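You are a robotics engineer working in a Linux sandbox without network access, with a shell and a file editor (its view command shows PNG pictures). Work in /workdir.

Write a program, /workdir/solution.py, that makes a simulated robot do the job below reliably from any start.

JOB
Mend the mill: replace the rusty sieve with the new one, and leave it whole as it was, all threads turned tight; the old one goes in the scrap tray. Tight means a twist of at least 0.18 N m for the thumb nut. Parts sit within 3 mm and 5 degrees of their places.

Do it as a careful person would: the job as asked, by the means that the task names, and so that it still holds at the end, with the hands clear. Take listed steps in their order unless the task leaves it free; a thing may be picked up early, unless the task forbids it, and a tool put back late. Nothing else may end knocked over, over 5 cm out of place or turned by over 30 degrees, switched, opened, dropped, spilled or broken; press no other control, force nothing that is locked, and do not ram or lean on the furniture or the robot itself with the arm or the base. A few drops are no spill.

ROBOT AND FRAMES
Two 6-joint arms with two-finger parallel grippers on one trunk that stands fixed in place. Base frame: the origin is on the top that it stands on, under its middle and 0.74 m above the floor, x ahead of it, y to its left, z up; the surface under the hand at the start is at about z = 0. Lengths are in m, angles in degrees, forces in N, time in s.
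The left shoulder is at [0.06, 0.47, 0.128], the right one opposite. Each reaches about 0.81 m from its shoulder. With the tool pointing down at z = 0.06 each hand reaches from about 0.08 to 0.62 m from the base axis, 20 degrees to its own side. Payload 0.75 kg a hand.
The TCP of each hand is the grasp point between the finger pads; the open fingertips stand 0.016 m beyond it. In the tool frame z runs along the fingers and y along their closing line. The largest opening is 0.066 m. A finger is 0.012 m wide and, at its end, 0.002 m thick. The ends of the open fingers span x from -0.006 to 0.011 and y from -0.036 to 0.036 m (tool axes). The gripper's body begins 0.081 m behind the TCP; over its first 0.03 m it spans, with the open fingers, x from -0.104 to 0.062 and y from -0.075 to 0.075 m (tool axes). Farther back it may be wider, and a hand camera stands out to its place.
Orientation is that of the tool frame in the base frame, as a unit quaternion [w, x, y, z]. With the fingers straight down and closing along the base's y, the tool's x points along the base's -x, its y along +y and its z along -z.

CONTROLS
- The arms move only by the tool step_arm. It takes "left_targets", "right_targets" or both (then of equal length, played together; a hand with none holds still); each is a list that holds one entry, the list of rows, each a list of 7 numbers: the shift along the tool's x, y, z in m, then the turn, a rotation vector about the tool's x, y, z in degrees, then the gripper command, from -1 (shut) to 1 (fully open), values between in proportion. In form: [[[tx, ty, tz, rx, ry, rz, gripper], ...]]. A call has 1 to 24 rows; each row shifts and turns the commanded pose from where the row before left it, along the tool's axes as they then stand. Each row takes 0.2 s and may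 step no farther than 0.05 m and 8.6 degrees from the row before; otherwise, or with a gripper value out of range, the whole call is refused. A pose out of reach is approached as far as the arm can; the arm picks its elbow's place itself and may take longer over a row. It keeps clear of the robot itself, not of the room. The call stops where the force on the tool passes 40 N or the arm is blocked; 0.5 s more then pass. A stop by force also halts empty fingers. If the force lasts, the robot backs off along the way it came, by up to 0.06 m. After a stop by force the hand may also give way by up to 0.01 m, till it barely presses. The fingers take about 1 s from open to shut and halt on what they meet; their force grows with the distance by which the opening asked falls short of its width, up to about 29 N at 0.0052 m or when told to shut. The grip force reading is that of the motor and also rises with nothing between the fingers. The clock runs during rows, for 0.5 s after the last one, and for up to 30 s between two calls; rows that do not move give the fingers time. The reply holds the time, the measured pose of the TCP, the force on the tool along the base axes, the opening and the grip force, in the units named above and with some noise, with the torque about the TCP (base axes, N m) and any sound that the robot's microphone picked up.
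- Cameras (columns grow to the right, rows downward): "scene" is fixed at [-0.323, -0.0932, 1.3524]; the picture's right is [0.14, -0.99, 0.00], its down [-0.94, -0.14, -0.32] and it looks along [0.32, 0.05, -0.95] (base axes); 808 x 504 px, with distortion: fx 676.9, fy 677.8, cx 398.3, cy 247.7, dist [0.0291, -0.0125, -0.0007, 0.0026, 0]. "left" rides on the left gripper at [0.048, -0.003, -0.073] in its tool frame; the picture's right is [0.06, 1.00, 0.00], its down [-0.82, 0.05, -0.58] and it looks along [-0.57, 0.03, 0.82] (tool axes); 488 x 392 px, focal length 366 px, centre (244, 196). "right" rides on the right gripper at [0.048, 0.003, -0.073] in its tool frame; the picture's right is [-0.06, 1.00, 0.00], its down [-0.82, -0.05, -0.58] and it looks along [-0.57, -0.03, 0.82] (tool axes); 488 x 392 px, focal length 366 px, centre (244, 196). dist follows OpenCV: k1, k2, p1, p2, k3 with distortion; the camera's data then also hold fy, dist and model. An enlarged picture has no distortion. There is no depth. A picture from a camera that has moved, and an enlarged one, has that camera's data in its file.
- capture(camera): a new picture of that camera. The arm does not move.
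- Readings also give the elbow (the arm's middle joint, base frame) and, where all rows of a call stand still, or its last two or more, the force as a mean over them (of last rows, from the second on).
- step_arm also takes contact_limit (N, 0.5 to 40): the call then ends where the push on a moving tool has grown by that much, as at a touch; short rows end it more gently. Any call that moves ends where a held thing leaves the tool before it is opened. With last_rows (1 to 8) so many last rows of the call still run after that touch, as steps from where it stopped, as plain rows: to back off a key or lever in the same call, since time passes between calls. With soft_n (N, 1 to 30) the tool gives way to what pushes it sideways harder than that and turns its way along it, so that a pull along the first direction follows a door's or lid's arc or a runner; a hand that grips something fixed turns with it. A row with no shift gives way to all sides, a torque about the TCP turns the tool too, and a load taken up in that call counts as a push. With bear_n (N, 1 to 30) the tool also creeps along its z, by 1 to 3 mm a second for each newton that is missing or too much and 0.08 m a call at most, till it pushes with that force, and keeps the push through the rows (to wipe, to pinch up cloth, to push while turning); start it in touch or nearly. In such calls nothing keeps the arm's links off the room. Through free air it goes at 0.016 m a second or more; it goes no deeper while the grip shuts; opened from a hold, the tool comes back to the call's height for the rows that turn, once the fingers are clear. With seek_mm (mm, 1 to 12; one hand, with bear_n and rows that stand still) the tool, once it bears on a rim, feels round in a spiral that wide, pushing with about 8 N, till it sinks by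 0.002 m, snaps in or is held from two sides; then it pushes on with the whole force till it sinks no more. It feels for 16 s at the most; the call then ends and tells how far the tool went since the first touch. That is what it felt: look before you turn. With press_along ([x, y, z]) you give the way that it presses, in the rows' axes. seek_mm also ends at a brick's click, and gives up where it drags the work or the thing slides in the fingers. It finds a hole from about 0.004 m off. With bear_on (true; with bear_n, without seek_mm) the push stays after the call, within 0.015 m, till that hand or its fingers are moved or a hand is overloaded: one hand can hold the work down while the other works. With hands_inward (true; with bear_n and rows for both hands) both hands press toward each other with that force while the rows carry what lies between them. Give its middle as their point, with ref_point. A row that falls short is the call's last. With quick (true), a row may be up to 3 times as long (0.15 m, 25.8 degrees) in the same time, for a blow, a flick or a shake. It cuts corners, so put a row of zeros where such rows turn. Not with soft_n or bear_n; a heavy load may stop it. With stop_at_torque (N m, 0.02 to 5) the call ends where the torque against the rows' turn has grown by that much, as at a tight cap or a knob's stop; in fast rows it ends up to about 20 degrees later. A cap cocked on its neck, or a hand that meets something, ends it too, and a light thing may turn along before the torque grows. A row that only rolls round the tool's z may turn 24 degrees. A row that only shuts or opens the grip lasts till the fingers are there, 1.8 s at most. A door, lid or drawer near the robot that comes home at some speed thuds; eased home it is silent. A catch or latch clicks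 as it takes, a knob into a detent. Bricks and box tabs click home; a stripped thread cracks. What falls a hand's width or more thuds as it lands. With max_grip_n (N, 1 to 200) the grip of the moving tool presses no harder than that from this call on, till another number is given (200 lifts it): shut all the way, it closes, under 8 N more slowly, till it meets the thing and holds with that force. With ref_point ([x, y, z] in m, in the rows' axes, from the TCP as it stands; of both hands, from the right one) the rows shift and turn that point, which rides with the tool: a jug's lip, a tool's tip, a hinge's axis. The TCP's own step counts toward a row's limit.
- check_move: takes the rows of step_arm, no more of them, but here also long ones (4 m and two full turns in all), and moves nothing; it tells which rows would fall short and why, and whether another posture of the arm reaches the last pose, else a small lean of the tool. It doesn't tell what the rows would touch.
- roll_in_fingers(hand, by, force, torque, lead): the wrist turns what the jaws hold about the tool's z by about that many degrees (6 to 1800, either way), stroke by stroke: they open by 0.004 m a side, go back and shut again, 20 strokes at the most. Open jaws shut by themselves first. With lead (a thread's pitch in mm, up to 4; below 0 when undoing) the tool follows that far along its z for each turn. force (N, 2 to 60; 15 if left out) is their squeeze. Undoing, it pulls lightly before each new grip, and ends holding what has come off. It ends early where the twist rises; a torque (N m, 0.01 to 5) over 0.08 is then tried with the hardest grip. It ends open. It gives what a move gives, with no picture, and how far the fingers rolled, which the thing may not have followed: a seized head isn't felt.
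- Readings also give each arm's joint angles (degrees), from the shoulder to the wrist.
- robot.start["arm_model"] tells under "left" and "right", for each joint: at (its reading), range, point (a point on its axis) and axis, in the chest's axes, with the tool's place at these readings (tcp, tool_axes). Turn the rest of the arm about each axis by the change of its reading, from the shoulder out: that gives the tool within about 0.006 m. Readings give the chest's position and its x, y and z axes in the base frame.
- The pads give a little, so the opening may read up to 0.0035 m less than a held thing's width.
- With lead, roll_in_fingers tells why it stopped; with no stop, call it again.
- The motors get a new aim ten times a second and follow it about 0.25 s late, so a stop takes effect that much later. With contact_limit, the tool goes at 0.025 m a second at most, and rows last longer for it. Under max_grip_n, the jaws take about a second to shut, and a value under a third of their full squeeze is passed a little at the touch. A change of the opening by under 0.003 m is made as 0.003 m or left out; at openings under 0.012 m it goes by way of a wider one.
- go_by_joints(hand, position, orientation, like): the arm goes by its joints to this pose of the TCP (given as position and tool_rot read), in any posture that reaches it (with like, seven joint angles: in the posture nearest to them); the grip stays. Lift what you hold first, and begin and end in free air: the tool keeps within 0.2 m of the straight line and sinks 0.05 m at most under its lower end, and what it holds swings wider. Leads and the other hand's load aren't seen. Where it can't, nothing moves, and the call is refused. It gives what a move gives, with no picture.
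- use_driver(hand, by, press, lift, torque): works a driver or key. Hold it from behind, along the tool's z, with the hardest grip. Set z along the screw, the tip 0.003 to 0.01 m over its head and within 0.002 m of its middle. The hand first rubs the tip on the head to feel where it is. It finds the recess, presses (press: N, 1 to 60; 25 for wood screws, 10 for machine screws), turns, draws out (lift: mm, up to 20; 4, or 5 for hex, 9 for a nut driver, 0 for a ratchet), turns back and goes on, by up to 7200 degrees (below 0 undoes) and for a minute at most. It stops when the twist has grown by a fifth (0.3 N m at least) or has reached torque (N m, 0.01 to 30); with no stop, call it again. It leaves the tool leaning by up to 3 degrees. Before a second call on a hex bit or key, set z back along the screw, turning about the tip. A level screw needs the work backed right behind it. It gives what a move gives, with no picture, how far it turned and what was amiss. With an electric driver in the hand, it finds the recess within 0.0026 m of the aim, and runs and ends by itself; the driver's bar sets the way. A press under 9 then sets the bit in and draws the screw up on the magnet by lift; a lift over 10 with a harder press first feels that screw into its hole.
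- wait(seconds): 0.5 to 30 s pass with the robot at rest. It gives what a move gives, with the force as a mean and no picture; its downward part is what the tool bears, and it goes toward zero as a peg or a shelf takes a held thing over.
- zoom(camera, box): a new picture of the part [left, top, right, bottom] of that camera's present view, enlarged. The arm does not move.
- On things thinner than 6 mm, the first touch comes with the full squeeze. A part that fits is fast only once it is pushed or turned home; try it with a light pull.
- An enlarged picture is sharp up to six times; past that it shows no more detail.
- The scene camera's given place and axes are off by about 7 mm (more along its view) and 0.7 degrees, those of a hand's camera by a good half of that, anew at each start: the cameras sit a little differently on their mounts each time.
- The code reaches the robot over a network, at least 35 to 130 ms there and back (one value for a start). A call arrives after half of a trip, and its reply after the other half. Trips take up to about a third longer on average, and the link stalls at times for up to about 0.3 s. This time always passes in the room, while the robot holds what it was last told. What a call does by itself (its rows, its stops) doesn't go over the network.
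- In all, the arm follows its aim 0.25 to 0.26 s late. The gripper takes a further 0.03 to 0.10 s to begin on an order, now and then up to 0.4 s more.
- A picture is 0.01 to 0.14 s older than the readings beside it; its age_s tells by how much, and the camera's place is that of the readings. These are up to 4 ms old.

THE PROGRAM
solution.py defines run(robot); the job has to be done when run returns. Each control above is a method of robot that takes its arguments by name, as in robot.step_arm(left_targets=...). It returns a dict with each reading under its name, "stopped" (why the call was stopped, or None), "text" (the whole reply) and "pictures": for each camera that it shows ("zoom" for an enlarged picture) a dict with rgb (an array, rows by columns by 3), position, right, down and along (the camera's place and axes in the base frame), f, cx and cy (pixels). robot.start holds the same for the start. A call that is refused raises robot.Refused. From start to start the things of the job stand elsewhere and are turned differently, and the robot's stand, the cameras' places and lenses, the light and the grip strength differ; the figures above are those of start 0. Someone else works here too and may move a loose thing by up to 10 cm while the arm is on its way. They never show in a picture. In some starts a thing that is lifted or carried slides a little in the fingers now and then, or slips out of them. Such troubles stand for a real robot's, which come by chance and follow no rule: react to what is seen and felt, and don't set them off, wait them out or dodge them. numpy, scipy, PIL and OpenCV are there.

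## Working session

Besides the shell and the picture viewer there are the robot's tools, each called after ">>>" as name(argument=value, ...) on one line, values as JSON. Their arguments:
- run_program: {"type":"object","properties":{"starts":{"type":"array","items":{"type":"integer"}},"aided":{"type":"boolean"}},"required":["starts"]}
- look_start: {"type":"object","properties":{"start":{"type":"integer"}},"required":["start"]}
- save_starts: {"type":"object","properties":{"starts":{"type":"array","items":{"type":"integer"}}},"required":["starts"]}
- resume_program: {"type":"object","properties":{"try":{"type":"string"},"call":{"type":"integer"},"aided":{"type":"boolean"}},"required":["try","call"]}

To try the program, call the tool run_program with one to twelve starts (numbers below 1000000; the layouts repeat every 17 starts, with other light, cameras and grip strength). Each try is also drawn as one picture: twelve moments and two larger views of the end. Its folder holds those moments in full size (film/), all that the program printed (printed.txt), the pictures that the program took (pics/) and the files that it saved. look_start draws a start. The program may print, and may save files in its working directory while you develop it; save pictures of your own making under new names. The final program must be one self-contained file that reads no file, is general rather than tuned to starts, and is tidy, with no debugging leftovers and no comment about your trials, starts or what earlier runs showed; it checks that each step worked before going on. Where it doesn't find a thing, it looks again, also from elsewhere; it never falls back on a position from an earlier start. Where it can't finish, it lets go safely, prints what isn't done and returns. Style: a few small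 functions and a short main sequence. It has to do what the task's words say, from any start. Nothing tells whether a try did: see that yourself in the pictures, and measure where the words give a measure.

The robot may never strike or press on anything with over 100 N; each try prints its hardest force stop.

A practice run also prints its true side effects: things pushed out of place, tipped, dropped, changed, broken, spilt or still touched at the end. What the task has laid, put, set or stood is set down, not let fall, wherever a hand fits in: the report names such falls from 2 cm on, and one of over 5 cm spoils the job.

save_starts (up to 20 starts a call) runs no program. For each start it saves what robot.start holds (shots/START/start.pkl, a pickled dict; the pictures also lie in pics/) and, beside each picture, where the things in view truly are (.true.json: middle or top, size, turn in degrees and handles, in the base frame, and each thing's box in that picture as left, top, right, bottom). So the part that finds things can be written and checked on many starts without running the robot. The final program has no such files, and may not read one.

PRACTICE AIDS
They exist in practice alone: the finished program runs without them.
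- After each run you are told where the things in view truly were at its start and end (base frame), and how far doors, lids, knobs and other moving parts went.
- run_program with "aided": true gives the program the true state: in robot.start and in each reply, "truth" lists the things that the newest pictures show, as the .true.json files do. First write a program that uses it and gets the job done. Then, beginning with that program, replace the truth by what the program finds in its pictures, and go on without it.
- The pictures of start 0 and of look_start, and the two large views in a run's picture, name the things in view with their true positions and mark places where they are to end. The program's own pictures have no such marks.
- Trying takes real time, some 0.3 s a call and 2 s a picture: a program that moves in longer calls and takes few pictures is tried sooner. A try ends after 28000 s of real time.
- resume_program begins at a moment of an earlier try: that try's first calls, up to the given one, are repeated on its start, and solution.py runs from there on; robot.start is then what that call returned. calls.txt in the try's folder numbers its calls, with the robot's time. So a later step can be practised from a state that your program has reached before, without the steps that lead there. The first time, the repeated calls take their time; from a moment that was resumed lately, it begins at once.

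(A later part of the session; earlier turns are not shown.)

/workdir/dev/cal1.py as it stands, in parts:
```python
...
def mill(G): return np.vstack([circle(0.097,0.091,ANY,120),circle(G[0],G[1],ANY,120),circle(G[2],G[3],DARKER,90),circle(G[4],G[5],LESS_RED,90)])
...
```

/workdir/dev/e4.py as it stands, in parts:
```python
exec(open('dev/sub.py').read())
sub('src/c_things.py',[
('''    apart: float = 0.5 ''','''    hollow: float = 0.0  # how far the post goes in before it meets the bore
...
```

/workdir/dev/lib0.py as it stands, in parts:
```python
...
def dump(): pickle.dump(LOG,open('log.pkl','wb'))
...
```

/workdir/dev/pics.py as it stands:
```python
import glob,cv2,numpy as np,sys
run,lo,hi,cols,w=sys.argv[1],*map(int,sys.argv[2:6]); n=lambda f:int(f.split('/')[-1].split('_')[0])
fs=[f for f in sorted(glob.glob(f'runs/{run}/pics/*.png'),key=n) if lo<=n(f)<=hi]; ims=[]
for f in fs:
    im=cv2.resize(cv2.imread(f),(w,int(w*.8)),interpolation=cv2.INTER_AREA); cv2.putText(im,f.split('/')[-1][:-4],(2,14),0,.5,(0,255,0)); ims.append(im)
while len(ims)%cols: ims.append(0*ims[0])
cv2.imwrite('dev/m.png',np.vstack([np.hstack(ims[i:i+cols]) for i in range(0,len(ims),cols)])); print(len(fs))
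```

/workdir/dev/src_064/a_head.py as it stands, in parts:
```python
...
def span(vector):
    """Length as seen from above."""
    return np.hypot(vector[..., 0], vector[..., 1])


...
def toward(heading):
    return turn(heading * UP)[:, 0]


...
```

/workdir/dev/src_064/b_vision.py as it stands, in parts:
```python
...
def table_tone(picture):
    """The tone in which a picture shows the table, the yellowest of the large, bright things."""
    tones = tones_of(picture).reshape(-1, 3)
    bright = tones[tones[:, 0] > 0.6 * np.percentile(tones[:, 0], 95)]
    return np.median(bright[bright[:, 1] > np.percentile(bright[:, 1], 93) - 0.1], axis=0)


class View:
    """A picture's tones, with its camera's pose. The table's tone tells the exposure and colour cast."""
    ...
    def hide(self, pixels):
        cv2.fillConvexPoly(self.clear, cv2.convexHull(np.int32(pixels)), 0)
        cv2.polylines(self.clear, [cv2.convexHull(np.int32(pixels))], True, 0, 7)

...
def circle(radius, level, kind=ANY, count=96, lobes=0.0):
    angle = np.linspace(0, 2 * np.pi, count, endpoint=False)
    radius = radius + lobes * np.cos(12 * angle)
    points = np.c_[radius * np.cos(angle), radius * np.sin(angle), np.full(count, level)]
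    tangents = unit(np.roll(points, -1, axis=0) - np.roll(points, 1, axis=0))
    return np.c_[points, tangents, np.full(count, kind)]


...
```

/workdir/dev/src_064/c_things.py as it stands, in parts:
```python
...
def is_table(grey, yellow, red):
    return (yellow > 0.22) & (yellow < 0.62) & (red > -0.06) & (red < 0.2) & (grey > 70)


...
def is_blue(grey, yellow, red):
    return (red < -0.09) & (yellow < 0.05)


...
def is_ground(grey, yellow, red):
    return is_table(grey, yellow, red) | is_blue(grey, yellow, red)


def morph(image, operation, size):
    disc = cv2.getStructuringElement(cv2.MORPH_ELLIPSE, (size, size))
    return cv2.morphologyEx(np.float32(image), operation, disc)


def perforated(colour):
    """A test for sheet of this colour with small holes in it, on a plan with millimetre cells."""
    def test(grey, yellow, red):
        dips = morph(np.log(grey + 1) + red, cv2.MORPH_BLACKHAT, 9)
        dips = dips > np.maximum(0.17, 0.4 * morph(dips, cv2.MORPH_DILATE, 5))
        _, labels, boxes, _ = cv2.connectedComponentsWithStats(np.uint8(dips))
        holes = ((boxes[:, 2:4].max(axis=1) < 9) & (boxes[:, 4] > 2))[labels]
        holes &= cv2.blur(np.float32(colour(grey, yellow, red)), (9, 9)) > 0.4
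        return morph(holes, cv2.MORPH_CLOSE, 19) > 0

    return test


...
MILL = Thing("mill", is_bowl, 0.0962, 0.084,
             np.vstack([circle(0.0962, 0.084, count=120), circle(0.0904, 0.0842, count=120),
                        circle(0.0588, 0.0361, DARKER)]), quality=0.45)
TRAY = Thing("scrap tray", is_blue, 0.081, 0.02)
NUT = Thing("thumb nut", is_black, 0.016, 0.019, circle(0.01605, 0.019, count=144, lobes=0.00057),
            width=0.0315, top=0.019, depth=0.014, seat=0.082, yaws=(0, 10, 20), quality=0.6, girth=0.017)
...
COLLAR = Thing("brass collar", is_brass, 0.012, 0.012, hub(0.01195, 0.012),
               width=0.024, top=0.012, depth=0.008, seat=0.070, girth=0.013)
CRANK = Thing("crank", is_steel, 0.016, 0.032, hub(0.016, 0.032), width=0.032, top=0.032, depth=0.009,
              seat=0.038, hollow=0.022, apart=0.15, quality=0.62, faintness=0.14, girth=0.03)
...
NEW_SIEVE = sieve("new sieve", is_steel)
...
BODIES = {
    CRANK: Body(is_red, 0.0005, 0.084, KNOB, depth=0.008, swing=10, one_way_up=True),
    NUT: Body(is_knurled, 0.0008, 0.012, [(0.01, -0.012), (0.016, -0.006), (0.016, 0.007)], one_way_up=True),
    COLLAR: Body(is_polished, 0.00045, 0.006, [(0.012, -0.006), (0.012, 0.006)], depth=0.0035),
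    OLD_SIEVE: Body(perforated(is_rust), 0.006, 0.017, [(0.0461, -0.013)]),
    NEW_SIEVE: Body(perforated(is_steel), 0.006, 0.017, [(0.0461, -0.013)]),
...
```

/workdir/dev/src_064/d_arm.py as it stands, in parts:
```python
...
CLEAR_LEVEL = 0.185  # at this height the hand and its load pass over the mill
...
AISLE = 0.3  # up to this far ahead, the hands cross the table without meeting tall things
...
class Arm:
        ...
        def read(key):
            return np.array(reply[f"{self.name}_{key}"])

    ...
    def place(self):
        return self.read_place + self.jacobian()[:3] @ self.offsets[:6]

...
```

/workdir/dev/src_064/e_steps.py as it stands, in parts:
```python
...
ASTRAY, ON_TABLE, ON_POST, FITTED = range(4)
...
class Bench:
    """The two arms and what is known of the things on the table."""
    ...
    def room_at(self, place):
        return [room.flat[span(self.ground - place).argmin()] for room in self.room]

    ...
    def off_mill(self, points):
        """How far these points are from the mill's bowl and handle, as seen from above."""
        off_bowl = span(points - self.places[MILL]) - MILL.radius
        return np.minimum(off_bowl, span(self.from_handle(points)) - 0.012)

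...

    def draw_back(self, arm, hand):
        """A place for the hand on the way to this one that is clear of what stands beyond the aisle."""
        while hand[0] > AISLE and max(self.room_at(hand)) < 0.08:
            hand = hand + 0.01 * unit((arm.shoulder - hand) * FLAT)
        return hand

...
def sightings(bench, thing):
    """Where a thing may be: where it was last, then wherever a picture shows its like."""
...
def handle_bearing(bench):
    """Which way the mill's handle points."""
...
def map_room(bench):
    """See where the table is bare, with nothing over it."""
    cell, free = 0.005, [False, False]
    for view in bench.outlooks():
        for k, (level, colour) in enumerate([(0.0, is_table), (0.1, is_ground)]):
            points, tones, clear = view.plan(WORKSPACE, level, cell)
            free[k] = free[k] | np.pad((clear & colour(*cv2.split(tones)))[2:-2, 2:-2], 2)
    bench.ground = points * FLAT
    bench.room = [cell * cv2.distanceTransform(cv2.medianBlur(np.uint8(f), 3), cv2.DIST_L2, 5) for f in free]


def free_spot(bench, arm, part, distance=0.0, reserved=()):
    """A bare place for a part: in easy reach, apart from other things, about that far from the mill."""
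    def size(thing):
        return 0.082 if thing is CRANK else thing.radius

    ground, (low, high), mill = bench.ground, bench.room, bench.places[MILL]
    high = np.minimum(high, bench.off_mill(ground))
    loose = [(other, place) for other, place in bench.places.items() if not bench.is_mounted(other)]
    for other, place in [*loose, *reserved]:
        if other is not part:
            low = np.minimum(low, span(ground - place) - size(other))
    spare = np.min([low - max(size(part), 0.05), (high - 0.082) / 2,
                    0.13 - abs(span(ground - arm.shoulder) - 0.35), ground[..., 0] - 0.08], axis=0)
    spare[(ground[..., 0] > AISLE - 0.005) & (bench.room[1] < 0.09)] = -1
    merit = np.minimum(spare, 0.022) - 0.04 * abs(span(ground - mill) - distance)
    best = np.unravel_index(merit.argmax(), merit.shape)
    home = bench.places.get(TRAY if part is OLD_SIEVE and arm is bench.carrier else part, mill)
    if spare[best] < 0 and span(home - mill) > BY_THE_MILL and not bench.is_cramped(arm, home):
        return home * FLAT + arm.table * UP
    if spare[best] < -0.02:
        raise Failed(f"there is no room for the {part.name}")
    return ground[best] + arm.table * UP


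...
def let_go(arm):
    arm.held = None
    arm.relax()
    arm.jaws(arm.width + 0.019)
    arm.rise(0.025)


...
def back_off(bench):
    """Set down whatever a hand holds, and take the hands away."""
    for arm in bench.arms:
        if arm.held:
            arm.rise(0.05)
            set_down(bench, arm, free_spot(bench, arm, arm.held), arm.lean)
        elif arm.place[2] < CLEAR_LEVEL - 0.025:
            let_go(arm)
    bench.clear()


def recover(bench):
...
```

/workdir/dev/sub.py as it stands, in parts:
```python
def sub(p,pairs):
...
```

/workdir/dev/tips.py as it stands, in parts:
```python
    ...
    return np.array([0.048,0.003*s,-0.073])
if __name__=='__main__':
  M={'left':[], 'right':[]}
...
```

View /workdir/runs/064_start230/film.png

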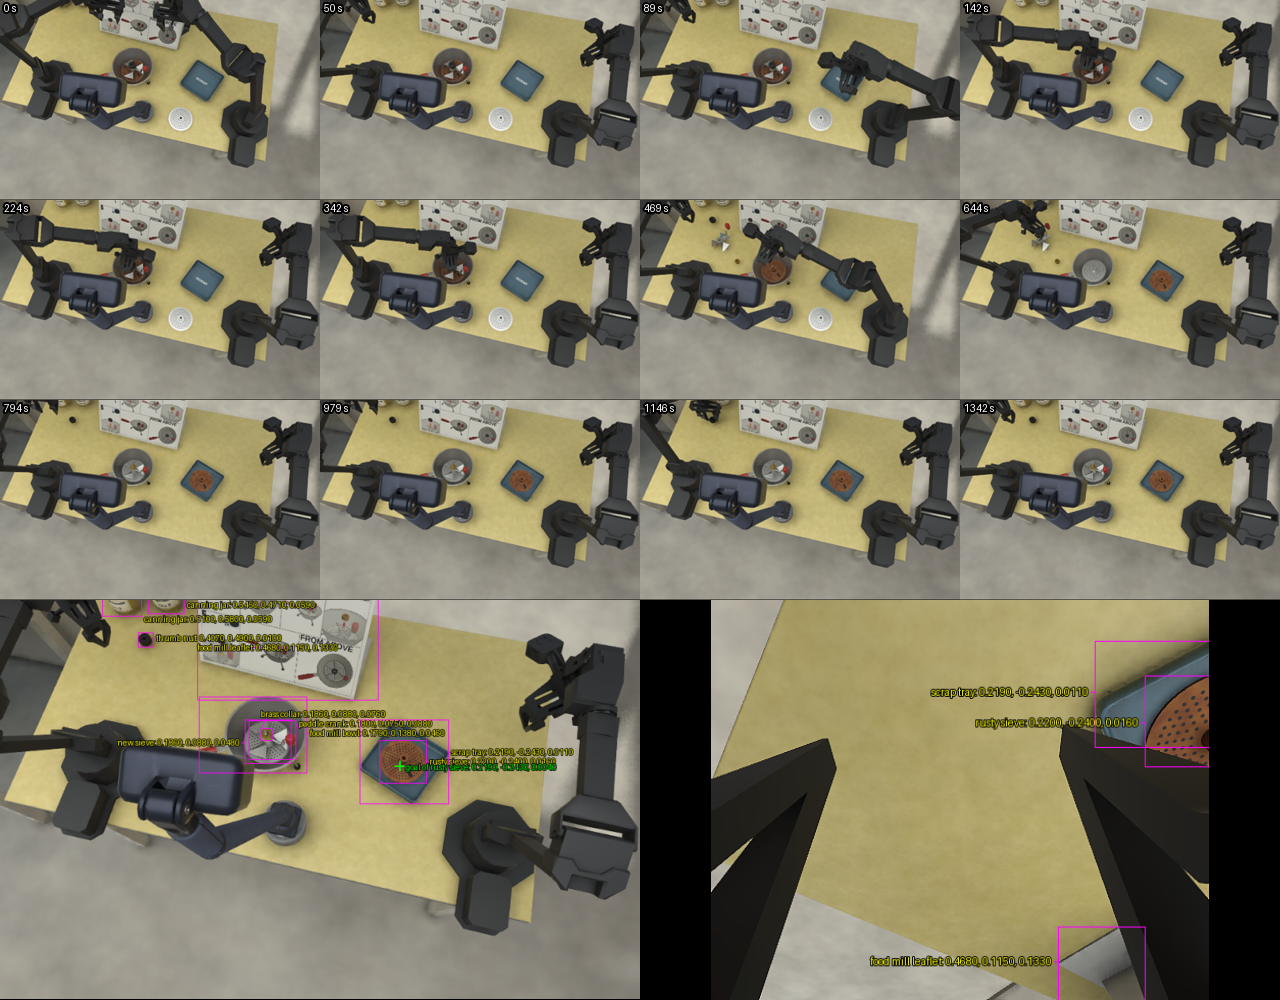

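```bash
cd /workdir && ls dev/*.py | tr '\n' ' '; python3 dev/pics.py 064_start230 640 730 5 300; sed -n 690,730p runs/064_start230/calls.txt | tr '\n' ';'; cat runs/064_start230/pics/673_left.json
```

```text
dev/arm.py dev/bias.py dev/bright.py dev/bright2.py dev/bright3.py dev/cal1.py dev/cal2.py dev/cast.py dev/chk.py dev/crop.py dev/d_try.py dev/drift.py dev/e1.py dev/e2.py dev/e3.py dev/e4.py dev/exp_joint.py dev/exp_joint2.py dev/fp.py dev/harness.py dev/holds.py dev/holes.py dev/j1.py dev/j2.py dev/j3.py dev/j4.py dev/k2.py dev/kfit.py dev/knob.py dev/lib0.py dev/mont.py dev/off.py dev/parts.py dev/pics.py dev/plot.py dev/pnp.py dev/post.py dev/room.py dev/room2.py dev/seg.py dev/sheet.py dev/show.py dev/sieve.py dev/solution_054.py dev/solution_060.py dev/solution_064.py dev/sub.py dev/sum.py dev/t1.py dev/t10.py dev/t11.py dev/t12.py dev/t2.py dev/t3.py dev/t4.py dev/t5.py dev/t6.py dev/t7.py dev/t8.py dev/t9.py dev/tags.py dev/tips.py dev/tips2.py dev/track.py dev/vis.py dev/yaws.py 15
690 783.2 s step_arm;691 784.1 s step_arm;692 785.7 s step_arm;693 787.7 s step_arm;694 790.6 s step_arm;695 790.7 s capture;696 790.9 s capture;697 794.4 s step_arm;698 794.5 s capture;699 796.0 s step_arm;700 797.3 s step_arm;701 797.4 s capture;702 797.6 s capture;703 797.8 s capture;704 799.1 s step_arm;705 800.5 s step_arm;706 803.6 s step_arm;707 803.7 s capture;708 806.8 s step_arm;709 807.0 s capture;710 808.5 s step_arm;711 809.7 s step_arm;712 809.9 s capture;713 811.0 s step_arm;714 812.2 s step_arm;715 813.1 s step_arm;716 814.7 s step_arm;717 814.9 s capture;718 816.1 s step_arm;719 817.4 s step_arm;720 818.5 s step_arm;721 819.3 s step_arm;722 820.2 s step_arm;723 821.0 s step_arm;724 821.9 s step_arm;725 822.7 s step_arm;726 823.5 s step_arm;727 824.4 s step_arm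;728 825.2 s step_arm;729 826.3 s step_arm;730 827.7 s step_arm;{"position": [0.0604, 0.2492, 0.2938], "right": [-0.3165, 0.9485, 0.0072], "down": [0.7711, 0.2528, 0.5844], "along": [0.5526, 0.1905, -0.8114], "f": 366.5, "cx": 244.0, "cy": 196.0, "age_s": 0.047}
```

View /workdir/dev/m.png

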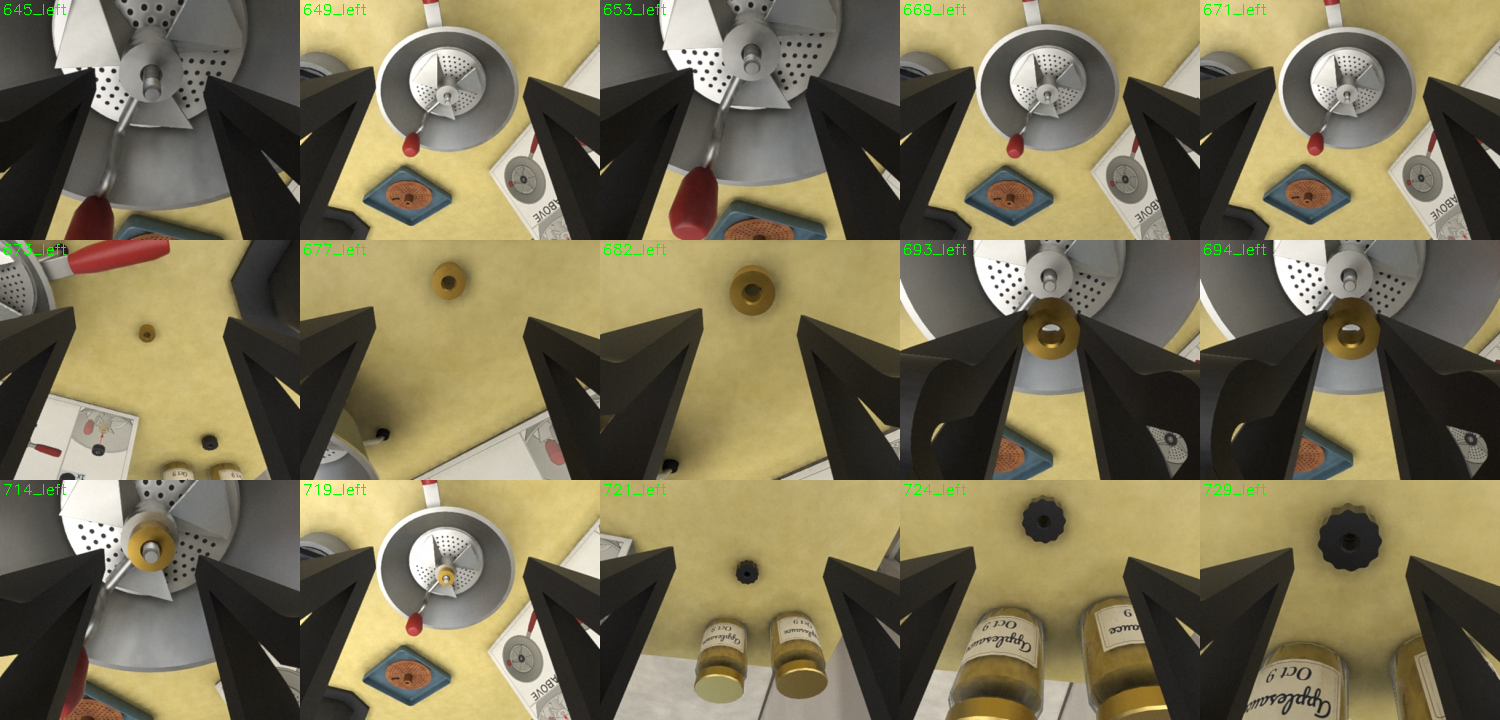

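```bash
cd /workdir && cat dev/room2.py; cat dev/track.py; python3 - <<'E'
import glob,json,numpy as np
n=lambda f:int(f.split('/')[-1].split('_')[0])
for f in sorted(glob.glob('runs/064_start230/pics/*.json'),key=n):
    if 60<n(f)<150 or 270<n(f)<360:
        d=json.load(open(f)); print(f.split('/')[-1][:-5],np.round(d['position'],2),end='; ')
E
sed -n 1,90p src/b_vision.py
```

```text
exec(open('/workdir/dev/off.py').read())
exec(open('/workdir/src/d_arm.py').read()); exec(open('/workdir/src/e_steps.py').read())
import types,sys
ims=[]
for r in sys.argv[1:]:
    L=log(r); b=Bench.__new__(Bench); b.outlooks=lambda:[hand(e) for e in L if e['tag'].startswith('map_room')]
    T={t['name']:t for e in L[:8] for t in e['truth']}
    b.places={k:np.array(T[n]['centre'])*FLAT for k,n in ((MILL,'rusty sieve'),(NEW_SIEVE,'new sieve'),(TRAY,'scrap tray')) if n in T}
    b.states={p:ON_TABLE if p is NEW_SIEVE else ON_POST for p in BODIES}; b.handle=T['food mill bowl']['yaw']+205; mill=b.places[MILL]
    map_room(b); mk=lambda y:types.SimpleNamespace(shoulder=np.array([.06,.47*np.sign(y),0]),table=0)
    arm,car=mk(mill[1]),mk(b.places[TRAY][1]); b.carrier=car
    lo,hi=b.room; g=b.ground
    im=np.uint8(np.dstack([(lo>0)*120,(hi>0)*120,(hi>0.085)*120])); o=[]
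    cell=lambda q:tuple(map(int,np.unravel_index(span(g-q).argmin(),lo.shape)))
    cv2.line(im,cell(mill)[::-1],cell(mill+.21*toward(b.handle))[::-1],(0,0,255),3); cv2.circle(im,cell(mill)[::-1],19,(0,0,255),1)
    for part in (CRANK,COLLAR,NUT,OLD_SIEVE):
        a=car if part is OLD_SIEVE else arm
        try: q=free_spot(b,a,part,0.35*(part is OLD_SIEVE))
        except Failed as e: o.append(str(e)); continue
        b.places[part]=q; b.states[part]=ON_TABLE; c=cell(q)
        o.append('%3.0f,%4.0f lo%3.0f hi%3.0f %s'%(*q[:2]*1e3,lo[c]*1e3,hi[c]*1e3,'CRAMPED' if b.is_cramped(a,q) else ''))
        cv2.circle(im,c[::-1],int((.082 if part is CRANK else part.radius)/.005),(255,255,255),1)
    print(r[9:],' | '.join(o)); ims.append(cv2.resize(im.transpose(1,0,2)[::-1,::-1],(520,320)))
grid(ims,3)
exec(open('/workdir/dev/off.py').read())
import sys
L=log(sys.argv[1]); old={}
for i,e in enumerate(L):
    for t in e['truth'] or []:
        if t['name'] in sys.argv[2:]:
            v=(t['centre'],t['yaw'],t['tilt'])
            if t['name'] not in old or np.abs(np.subtract(v[0],old[t['name']][0])).max()>0.003: print(i,e['n'],t['name'],v); old[t['name']]=v
062_right [ 0.17 -0.32  0.38]; 064_right [ 0.22 -0.38  0.38]; 066_right [ 0.25 -0.45  0.38]; 069_right [ 0.23 -0.53  0.38]; 071_right [ 0.19 -0.6   0.38]; 075_left [0.01 0.29 0.38]; 077_zoom [-0.22 -0.13  1.05]; 080_right [-0.05 -0.33  0.28]; 083_right [ 0.01 -0.29  0.22]; 087_zoom [-0.22 -0.13  1.05]; 088_zoom [-0.22 -0.13  1.05]; 089_zoom [-0.22 -0.13  1.05]; 091_right [ 0.01 -0.29  0.38]; 094_right [ 0.09 -0.28  0.38]; 096_right [ 0.17 -0.32  0.38]; 098_right [ 0.22 -0.38  0.38]; 101_right [ 0.24 -0.45  0.38]; 103_right [ 0.23 -0.53  0.38]; 105_right [ 0.19 -0.6   0.38]; 109_left [0.   0.29 0.38]; 111_left [0.09 0.29 0.38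]; 114_left [0.17 0.32 0.38]; 116_left [0.22 0.38 0.38]; 118_left [0.24 0.45 0.38]; 120_left [0.23 0.53 0.38]; 123_left [0.19 0.6  0.38]; 125_left [0.13 0.24 0.36]; 130_left [0.19 0.14 0.22]; 146_left [0.19 0.14 0.18]; 282_left [0.19 0.14 0.18]; 298_left [0.19 0.14 0.18]; 314_left [0.19 0.14 0.18]; 321_left [0.13 0.24 0.36]; 325_left [0.17 0.14 0.22]; 336_left [0.17 0.14 0.2 ]; 358_left [0.36 0.48 0.12]; # ---------------------------------------------------------------- pictures

TABLE_TONE = np.float32([167, 0.405, 0.09])


def tones_of(picture):
    """A picture as grey, yellowness and redness."""
    rgb = cv2.GaussianBlur(picture["rgb"].astype(np.float32), (0, 0), 0.75) + 12
    red, green, blue = cv2.split(np.log(rgb))
    return cv2.merge([rgb.mean(axis=2), green - blue, red - green])


def table_tone(picture):
    """The tone in which a picture shows the table, the yellowest of the large, bright things."""
    tones = tones_of(picture).reshape(-1, 3)
    bright = tones[tones[:, 0] > 0.6 * np.percentile(tones[:, 0], 95)]
    return np.median(bright[bright[:, 1] > np.percentile(bright[:, 1], 93) - 0.1], axis=0)


class View:
    """A picture's tones, with its camera's pose. The table's tone tells the exposure and colour cast."""

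    def __init__(self, picture, table=TABLE_TONE):
        self.f = picture["f"]
        self.centre = np.array([picture["cx"], picture["cy"]]) - 0.5
        self.eye = np.array(picture["position"])
        self.axes = np.array([picture[k] for k in ("right", "down", "along")]).T
        self.tones = tones_of(picture)
        self.tones[..., 0] *= TABLE_TONE[0] / table[0]
        self.tones[..., 1:] += TABLE_TONE[1:] - table[1:]
        self.clear = np.ones(self.tones.shape[:2], np.float32)
        self.surveyed = False

    def project(self, points):
        seen = (points - self.eye) @ self.axes
        return self.centre + self.f * seen[..., :2] / np.maximum(seen[..., 2:], 1e-3)

    def hide(self, pixels):
        cv2.fillConvexPoly(self.clear, cv2.convexHull(np.int32(pixels)), 0)
        cv2.polylines(self.clear, [cv2.convexHull(np.int32(pixels))], True, 0, 7)

    def sample(self, pixels, blur=0.0):
        """The tones at these pixels, and whether each is in clear view."""
        tones = cv2.GaussianBlur(self.tones, (0, 0), blur) if blur > 0.5 else self.tones
        maps = pixels.astype(np.float32), None, cv2.INTER_LINEAR
        return cv2.remap(tones, *maps), cv2.remap(self.clear, *maps) > 0.99

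    def share(self, colour, middle, radius):
        """How much of what shows of a level circle has this colour."""
        tones, clear = self.sample(self.project(middle + circle(radius, 0)[None, :, :3]))
        return np.sum(colour(*cv2.split(tones)) & clear) / max(clear.sum(), 1)

    def plan(self, corners, level, cell):
        """The picture laid on a level grid: its points, tones and what is in view."""
        x, y = np.meshgrid(*(np.arange(*ends, cell) for ends in corners.T[:2]))
        points = np.dstack([x, y, np.full_like(x, level)])
        blur = 0.3 * cell * self.f / max(self.eye[2] - level, 0.05)
        return points, *self.sample(self.project(points), blur)


# An outline has a row for each point: its place, its tangent and the kind of
# change that the picture shows across it.
ANY, LIGHTER, DARKER, YELLOWER = range(4)


def circle(radius, level, kind=ANY, count=96, lobes=0.0):
    angle = np.linspace(0, 2 * np.pi, count, endpoint=False)
    radius = radius + lobes * np.cos(12 * angle)
    points = np.c_[radius * np.cos(angle), radius * np.sin(angle), np.full(count, level)]
    tangents = unit(np.roll(points, -1, axis=0) - np.roll(points, 1, axis=0))
    return np.c_[points, tangents, np.full(count, kind)]


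def line(start, end, kind, count=20):
    points = start + np.linspace(0.12, 0.88, count)[:, None] * (end - start)
    return np.c_[points, np.tile(unit(end - start), (count, 1)), np.full(count, kind)]


def find_edges(view, pixels, normals, kinds, reach):
    """Along each normal: how far off the best edge is, its weight, and if it is in view."""
    steps = np.arange(-reach - 1.5, reach + 1.6, 0.5)
    tones, clear = view.sample(pixels[:, None] + steps[:, None] * normals[:, None])
    clear, steps = clear[:, 4:] & clear[:, :-4], steps[2:-2]
    grey, yellow, red = np.moveaxis(tones[:, 4:] - tones[:, :-4], 2, 0)
    grey = grey / (cv2.blur(tones[..., 0], (13, 1))[:, 2:-2] + 1)
    changes = [np.sqrt(grey ** 2 + yellow ** 2 + red ** 2), grey, -grey, yellow - np.maximum(red, 0)]
    rows = np.arange(len(pixels))
    change = np.stack(changes)[kinds.astype(int), rows] * clear
    middle = change[:, 1:-1]
    peaks = (middle >= change[:, :-2]) & (middle > change[:, 2:]) & clear[:, 2:] & clear[:, :-2]
```

```bash
cd /workdir && cat > dev/room3.py <<'E'
import glob,json,sys,types
for p in 'a_head b_vision c_things d_arm e_steps'.split(): exec(open(f'/workdir/src/{p}.py').read())
n=lambda f:int(f.split('/')[-1].split('_')[0])
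def pic(f):
    d=json.load(open(f)); d['rgb']=cv2.imread(f[:-4]+'png')[...,::-1]; return d
def room_views(r):
    fs=sorted(glob.glob(f'runs/{r}/pics/*.json'),key=n)
    k=[i for i in range(len(fs)-3) if all('zoom' in f for f in fs[i:i+3]) and 'zoom' not in fs[i+3] and 'zoom' not in fs[i-1] and n(fs[i])>30][0]
    wide=pic([f for f in fs if 'scene' in f][0]); out=[]
    for f in fs[k:k+17]:
        p=pic(f); h=f.split('_')[-1][:-5]
        if h=='zoom': out.append(View(p,table_tone(wide))); continue
        if abs(p['position'][2]-.38)>.012: break
        v=View(p,np.median([table_tone(pic(g)) for g in fs[:k] if h in g][:9],axis=0))
        v.hide([[0,170],[125,105],[125,150],[40,392],[0,392]]); v.hide([[488,170],[355,115],[355,160],[440,392],[488,392]])
        out.append(v)
    return out,wide
if __name__=='__main__':
    ims=[]
    for r in sys.argv[1:]:
        V,wide=room_views(r); b=Bench.__new__(Bench); b.outlooks=lambda:V; map_room(b); lo,hi=b.room; g=b.ground
        im=np.uint8(np.dstack([(lo>0)*120,(hi>0)*120,(hi>0.09)*120]))
        cell=lambda q:tuple(map(int,np.unravel_index(span(g-q).argmin(),lo.shape)))
        for q in ([.54,.47,0],[.51,.58,0]): cv2.circle(im,cell(q)[::-1],8,(0,0,255),1)
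        cv2.circle(im,cell([.407,.49,0])[::-1],3,(255,255,255),1); print(r,len(V),b.room_at([.407,.49,0]))
        ims.append(cv2.resize(im.transpose(1,0,2)[::-1,::-1],(520,320)))
    while len(ims)%3: ims.append(0*ims[0])
    cv2.imwrite('dev/m.png',np.vstack([np.hstack(ims[i:i+3]) for i in range(0,len(ims),3)]))
E
python3 dev/room3.py 064_start230 064_start228 064_start233 064_start234 064_start236 064_start238
```

```text
064_start230 17 [np.float32(0.14999999), np.float32(0.08393799)]
064_start228 17 [np.float32(0.13784496), np.float32(0.09287599)]
064_start233 17 [np.float32(0.12), np.float32(0.056969)]
064_start234 17 [np.float32(0.11199997), np.float32(0.053937998)]
064_start236 17 [np.float32(0.13082947), np.float32(0.069999985)]
064_start238 17 [np.float32(0.11996897), np.float32(0.056968994)]
```

View /workdir/dev/m.png

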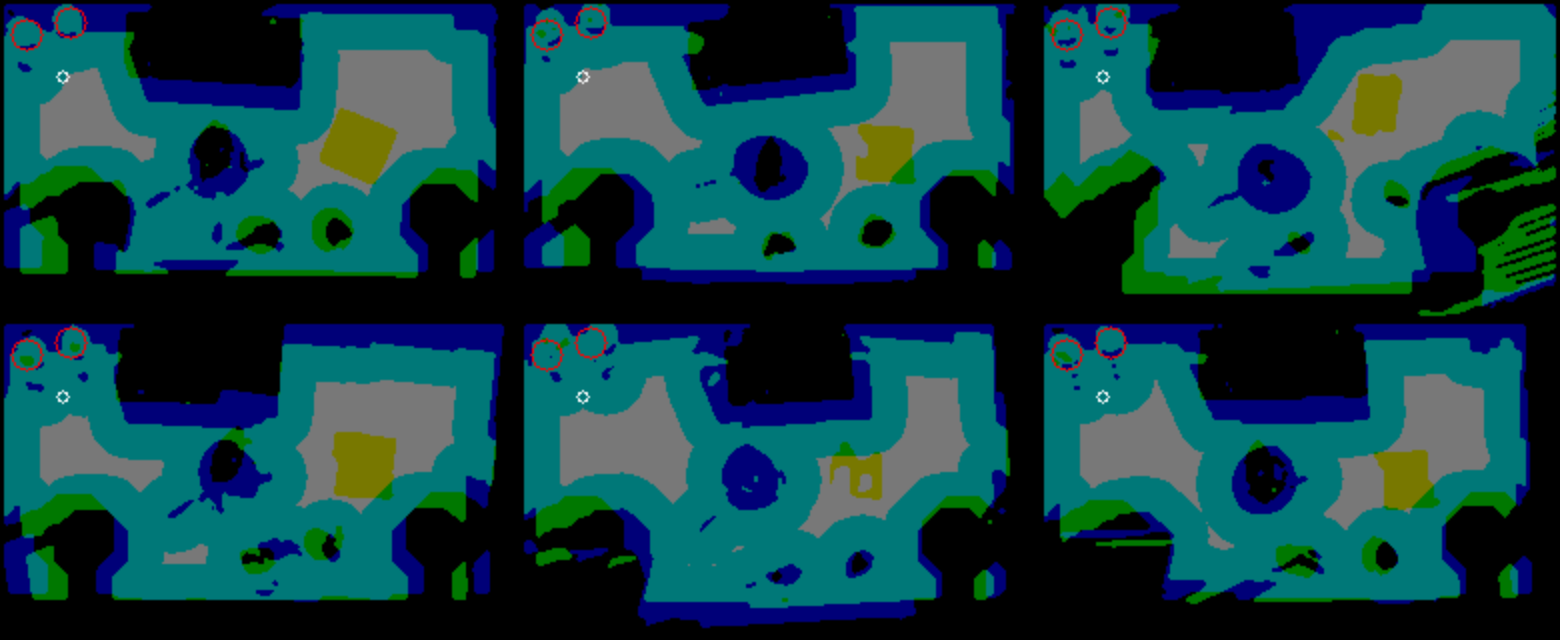

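```bash
cd /workdir && cat > dev/room4.py <<'E'
import sys,pickle,os
src=open('dev/room3.py').read().split("if __name__")[0]; exec(src)
from multiprocessing import Pool
def prep(r):
    c=f'dev/cache_{r}.pkl'
    if os.path.exists(c): return pickle.load(open(c,'rb'))
    try:
        V,wide=room_views(r); b=Bench.__new__(Bench); b.outlooks=lambda *a:V; b.places={}; map_room(b)
        for t in (TRAY,MILL,NEW_SIEVE): b.places[t]=next(sightings(b,t))
        o=r,b.ground,b.room,[b.places[t] for t in (TRAY,MILL,NEW_SIEVE)],handle_bearing(b)
    except Exception as e: o=None; print(r,'ERR',e)
    pickle.dump(o,open(c,'wb')); return o
runs=sorted(d for d in os.listdir('runs') if d[:3] in('060','061','064'))
for o in Pool(8).map(prep,runs):
    if not o: continue
    b=Bench.__new__(Bench); r,b.ground,b.room,P,b.handle=o; b.places=dict(zip((TRAY,MILL,NEW_SIEVE),P)); mill=P[1]
    b.states={p:ON_TABLE if p is NEW_SIEVE else ON_POST for p in BODIES}
    mk=lambda y:types.SimpleNamespace(shoulder=np.array([.06,.47*np.sign(y),0]),table=0)
    arm,b.carrier=mk(mill[1]),mk(P[0][1]); spots=[]; out=[]
    for part in (CRANK,COLLAR,NUT):
        try: q=free_spot(b,arm,part,reserved=spots)
        except Failed as e: out.append(str(e)); continue
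        gap=min([span(q-p) for _,p in spots] or [0]); spots.append((part,q)); lo,hi=b.room_at(q)
        out.append('%3.0f,%4.0f lo%3.0f hi%3.0f m%3.0f g%3.0f'%(*q[:2]*1e3,lo*1e3,hi*1e3,b.off_mill(q)*1e3,gap*1e3))
    print(r[9:],'%2d'%(int(r[9:])%17),' | '.join(out))
E
python3 dev/room4.py > dev/before.txt; python3 - <<'E'
exec(open('dev/sub.py').read())
sub('src/e_steps.py',[("""    spare[(ground[..., 0] > AISLE - 0.005) & (bench.room[1] < 0.09)] = -1
""","""    spare[ground[..., 0] > AISLE + np.where(bench.room[1] < 0.09, -0.005, 0.052)] = -1
"""),
("""    def draw_back(self, arm, hand):
""","""    def note_obstacle(self, arm):
        \"\"\"Something has stopped the hand on its way down: take it to stand under the gripper's long side.\"\"\"
        if self.room and arm.place[0] > AISLE:
            nose = arm.place + 0.1 * toward(arm.heading)
            self.room[1] = np.minimum(self.room[1], np.maximum(span(self.ground - nose) - 0.03, 0))

    def draw_back(self, arm, hand):
"""),
("""        elif arm.place[2] < CLEAR_LEVEL - 0.025:
            let_go(arm)
""","""        elif arm.place[2] < CLEAR_LEVEL - 0.025:
            if arm.push > 15:
                bench.note_obstacle(arm)
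            let_go(arm)
""")])
E
python3 dev/room4.py > dev/after.txt; cat dev/before.txt; diff dev/before.txt dev/after.txt | grep '^>'
```

```text
204  0 265, 280 lo143 hi130 m126 g  0 | 390, 370 lo143 hi130 m255 g154 | 320, 425 lo135 hi152 m273 g 89
205  1 285,-360 lo105 hi108 m108 g  0 | 190,-260 lo124 hi 93 m 92 g138 |  85,-225 lo118 hi 91 m 90 g111
206  2 275, 335 lo144 hi126 m127 g  0 | 310, 485 lo145 hi141 m260 g154 | 390, 430 lo167 hi117 m276 g 97
207  3 250, 250 lo170 hi126 m127 g  0 | 375, 340 lo124 hi128 m266 g154 | 305, 395 lo147 hi168 m247 g 89
208  4 315, 275 lo140 hi127 m127 g  0 | 315, 430 lo159 hi128 m249 g155 | 325, 510 lo130 hi110 m312 g 81
209  5 275, 290 lo165 hi129 m127 g  0 | 425, 325 lo125 hi130 m252 g154 | 330, 435 lo160 hi135 m244 g145
210  6 280, 360 lo128 hi127 m132 g  0 | 300, 515 lo125 hi125 m273 g156 |  85, 200 lo121 hi 85 m 87 g252
211  7 245, 300 lo145 hi131 m128 g  0 | 390, 360 lo145 hi128 m284 g157 | 335, 425 lo180 hi162 m277 g 85
212  8 355,-385 lo104 hi131 m299 g  0 |  70,-115 lo 49 hi 57 m 57 g393 | 110,-150 lo 42 hi 55 m 54 g 53
213  9 235, 305 lo130 hi119 m122 g  0 | 325, 430 lo131 hi130 m266 g154 | 300, 510 lo125 hi130 m310 g 84
214 10 265, 250 lo157 hi126 m126 g  0 | 415, 290 lo144 hi130 m249 g155 | 370, 365 lo186 hi151 m278 g 87
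215 11 200, 270 lo132 hi128 m126 g  0 | 335, 345 lo121 hi127 m276 g154 | 300, 425 lo145 hi159 m301 g 87
216 12 210, 255 lo144 hi120 m121 g  0 | 305, 455 lo103 hi126 m311 g221 | 320, 530 lo110 hi110 m376 g 76
217 13 235, 300 lo140 hi125 m125 g  0 | 305, 470 lo135 hi128 m290 g184 | 375, 460 lo114 hi100 m324 g 71
218 14 400,-295 lo104 hi126 m179 g  0 | 385,-450 lo 73 hi159 m286 g156 | 310,-500 lo 73 hi145 m300 g 90
219 15 230, 280 lo130 hi142 m128 g  0 | 380, 315 lo174 hi127 m205 g154 | 335, 390 lo131 hi122 m255 g 87
220 16 220, 255 lo165 hi130 m127 g  0 | 300, 440 lo135 hi127 m314 g202 | 315, 520 lo120 hi120 m388 g 81
221  0 255, 290 lo151 hi127 m127 g  0 | 345, 415 lo172 hi130 m271 g154 | 395, 345 lo112 hi121 m231 g 86
222  1 290,-385 lo 97 hi110 m112 g  0 | 185,-275 lo141 hi 93 m 90 g152 |  85,-245 lo135 hi 98 m 90 g104
223  2 280, 365 lo141 hi126 m144 g  0 | 315, 515 lo125 hi125 m279 g154 | 425, 350 lo140 hi100 m269 g146
224  3 255, 280 lo134 hi130 m127 g  0 | 335, 410 lo131 hi119 m261 g153 | 390, 360 lo129 hi105 m267 g 74
225  4 250, 290 lo133 hi131 m126 g  0 | 405, 305 lo134 hi130 m211 g156 | 335, 420 lo134 hi124 m266 g135
226  5 265, 280 lo142 hi130 m127 g  0 | 410, 335 lo135 hi131 m255 g155 | 355, 405 lo195 hi179 m255 g 89
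227  6 315, 395 lo129 hi127 m183 g  0 |  80, 200 lo131 hi 83 m 83 g305 | 315, 540 lo100 hi100 m299 g145
228  7 265, 295 lo136 hi130 m127 g  0 | 405, 360 lo142 hi130 m281 g154 | 350, 425 lo175 hi169 m275 g 85
229  8 305,-410 lo104 hi147 m305 g  0 | 450,-385 lo105 hi104 m350 g147 | 105,-165 lo 38 hi 55 m 60 g316
230  9 290, 395 lo117 hi128 m221 g  0 | 220, 275 lo105 hi104 m 96 g139 | 320, 535 lo105 hi105 m338 g143
231 10 230, 260 lo160 hi135 m127 g  0 | 385, 285 lo147 hi128 m227 g157 | 345, 365 lo169 hi163 m269 g 89
232 11 215, 285 lo137 hi125 m131 g  0 | 350, 360 lo132 hi130 m281 g154 | 300, 430 lo135 hi160 m288 g 86
233 12 305, 495 lo110 hi128 m328 g  0 | 225, 250 lo116 hi105 m111 g258 | 245, 310 lo 81 hi 79 m167 g 63
234 13 225, 295 lo133 hi115 m117 g  0 | 305, 455 lo137 hi129 m283 g179 | 290, 530 lo110 hi110 m335 g 76
235 14 405,-290 lo106 hi130 m179 g  0 | 375,-445 lo 75 hi173 m280 g158 | 305,-495 lo 82 hi150 m299 g 86
236 15 255, 295 lo179 hi159 m126 g  0 | 410, 310 lo180 hi122 m204 g156 | 320, 435 lo169 hi130 m277 g154
237 16 225, 245 lo180 hi130 m128 g  0 | 305, 460 lo140 hi127 m336 g229 | 270, 380 lo120 hi 98 m252 g 87
238  0 245, 295 lo160 hi135 m127 g  0 | 330, 425 lo188 hi126 m277 g155 | 300, 505 lo135 hi134 m334 g 85
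239  1 285,-370 lo110 hi110 m112 g  0 |  95,-245 lo130 hi100 m 99 g227 | 185,-270 lo132 hi 96 m 98 g 93
> 204  0 265, 280 lo143 hi130 m126 g  0 | 350, 410 lo167 hi133 m275 g155 | 305, 485 lo120 hi134 m307 g 87
> 206  2 275, 335 lo144 hi126 m127 g  0 | 310, 485 lo145 hi141 m260 g154 |  80, 185 lo 88 hi 81 m 79 g246
> 207  3 250, 250 lo170 hi126 m127 g  0 | 350, 370 lo159 hi131 m268 g156 | 300, 440 lo135 hi165 m276 g 86
> 209  5 275, 290 lo165 hi129 m127 g  0 | 330, 435 lo160 hi135 m244 g155 | 335, 515 lo125 hi115 m305 g 80
> 211  7 245, 300 lo145 hi131 m128 g  0 | 350, 415 lo197 hi161 m281 g156 | 305, 490 lo150 hi143 m308 g 87
> 212  8 350,-390 lo105 hi137 m302 g  0 |  70,-115 lo 49 hi 57 m 57 g392 | 110,-150 lo 42 hi 55 m 54 g 53
> 214 10 265, 250 lo157 hi126 m126 g  0 | 330, 390 lo140 hi133 m278 g154 | 350, 470 lo120 hi114 m340 g 82
> 217 13 235, 300 lo140 hi125 m125 g  0 | 305, 470 lo135 hi128 m290 g184 | 280, 540 lo100 hi100 m334 g 74
> 218 14 350,-520 lo104 hi125 m332 g  0 | 350,-275 lo 65 hi113 m128 g245 |  85,-255 lo 48 hi 71 m 67 g266
> 219 15 230, 280 lo130 hi142 m128 g  0 | 335, 390 lo131 hi122 m255 g152 | 340, 470 lo125 hi116 m333 g 80
> 221  0 255, 290 lo151 hi127 m127 g  0 | 345, 415 lo172 hi130 m271 g154 | 305, 490 lo130 hi137 m312 g 85
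> 223  2 280, 365 lo141 hi126 m144 g  0 | 315, 515 lo125 hi125 m279 g154 | 250, 235 lo131 hi 80 m 75 g133
> 224  3 255, 280 lo134 hi130 m127 g  0 | 335, 410 lo131 hi119 m261 g153 | 335, 490 lo125 hi111 m316 g 80
> 225  4 250, 290 lo133 hi131 m126 g  0 | 335, 420 lo134 hi124 m266 g155 | 330, 500 lo130 hi118 m315 g 80
> 226  5 265, 280 lo142 hi130 m127 g  0 | 300, 430 lo147 hi180 m224 g154 | 350, 500 lo140 hi140 m309 g 86
> 228  7 265, 295 lo136 hi130 m127 g  0 | 350, 425 lo175 hi169 m275 g155 | 305, 500 lo130 hi140 m307 g 87
> 229  8 305,-410 lo104 hi147 m305 g  0 | 105,-165 lo 38 hi 55 m 60 g316 | 290,-130 lo 37 hi 54 m 53 g188
> 231 10 230, 260 lo160 hi135 m127 g  0 | 350, 360 lo176 hi162 m267 g156 | 350, 445 lo125 hi120 m327 g 85
> 235 14 320,-515 lo106 hi130 m322 g  0 | 350,-265 lo 62 hi107 m121 g252 | 105,-260 lo 60 hi 80 m 72 g245
> 236 15 255, 295 lo179 hi159 m126 g  0 | 320, 435 lo169 hi130 m277 g154 | 300, 515 lo125 hi125 m351 g 82
```

```bash
cd /workdir && python3 - <<'E'
exec(open('dev/sub.py').read())
sub('src/e_steps.py',[("""    spare[ground[..., 0] > AISLE + np.where(bench.room[1] < 0.09, -0.005, 0.052)] = -1
""","""    spare[(ground[..., 0] > AISLE - 0.005) & (bench.room[1] < 0.09)] = -1
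"""),
("[(0.0, is_table), (0.1, is_ground)]","[(0.0, is_table), (0.1, is_open_ground)]")])
sub('src/c_things.py',[("""def perforated(colour):
""","""def is_open_ground(grey, yellow, red):
    \"\"\"A test for ground that leaves out small things of the table's colour, on a plan with 5 mm cells.\"\"\"
    plain = is_table(grey, yellow, red) & (morph(np.log(grey + 1), cv2.MORPH_GRADIENT, 3) < 0.1)
    _, labels, boxes, _ = cv2.connectedComponentsWithStats(np.uint8(morph(plain, cv2.MORPH_OPEN, 3)))
    wide = (labels > 0) & (boxes[labels, 4] > 250) | is_blue(grey, yellow, red)
    return is_ground(grey, yellow, red) & (morph(wide, cv2.MORPH_DILATE, 5) > 0)


def perforated(colour):
""")])
E
python3 dev/room3.py 064_start230 064_start228 064_start233 064_start234 064_start236 064_start238 064_start229 064_start235 064_start239
```

```text
064_start230 17 [np.float32(0.14999999), np.float32(0.03)]
064_start228 17 [np.float32(0.13784496), np.float32(0.049999997)]
064_start233 17 [np.float32(0.12), np.float32(0.04)]
064_start234 17 [np.float32(0.11199997), np.float32(0.036969)]
064_start236 17 [np.float32(0.13082947), np.float32(0.048999995)]
064_start238 17 [np.float32(0.11996897), np.float32(0.028969)]
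064_start229 10 [np.float32(0.052984495), np.float32(0.0)]
064_start235 10 [np.float32(0.08), np.float32(0.03)]
064_start239 17 [np.float32(0.0), np.float32(0.0)]
```

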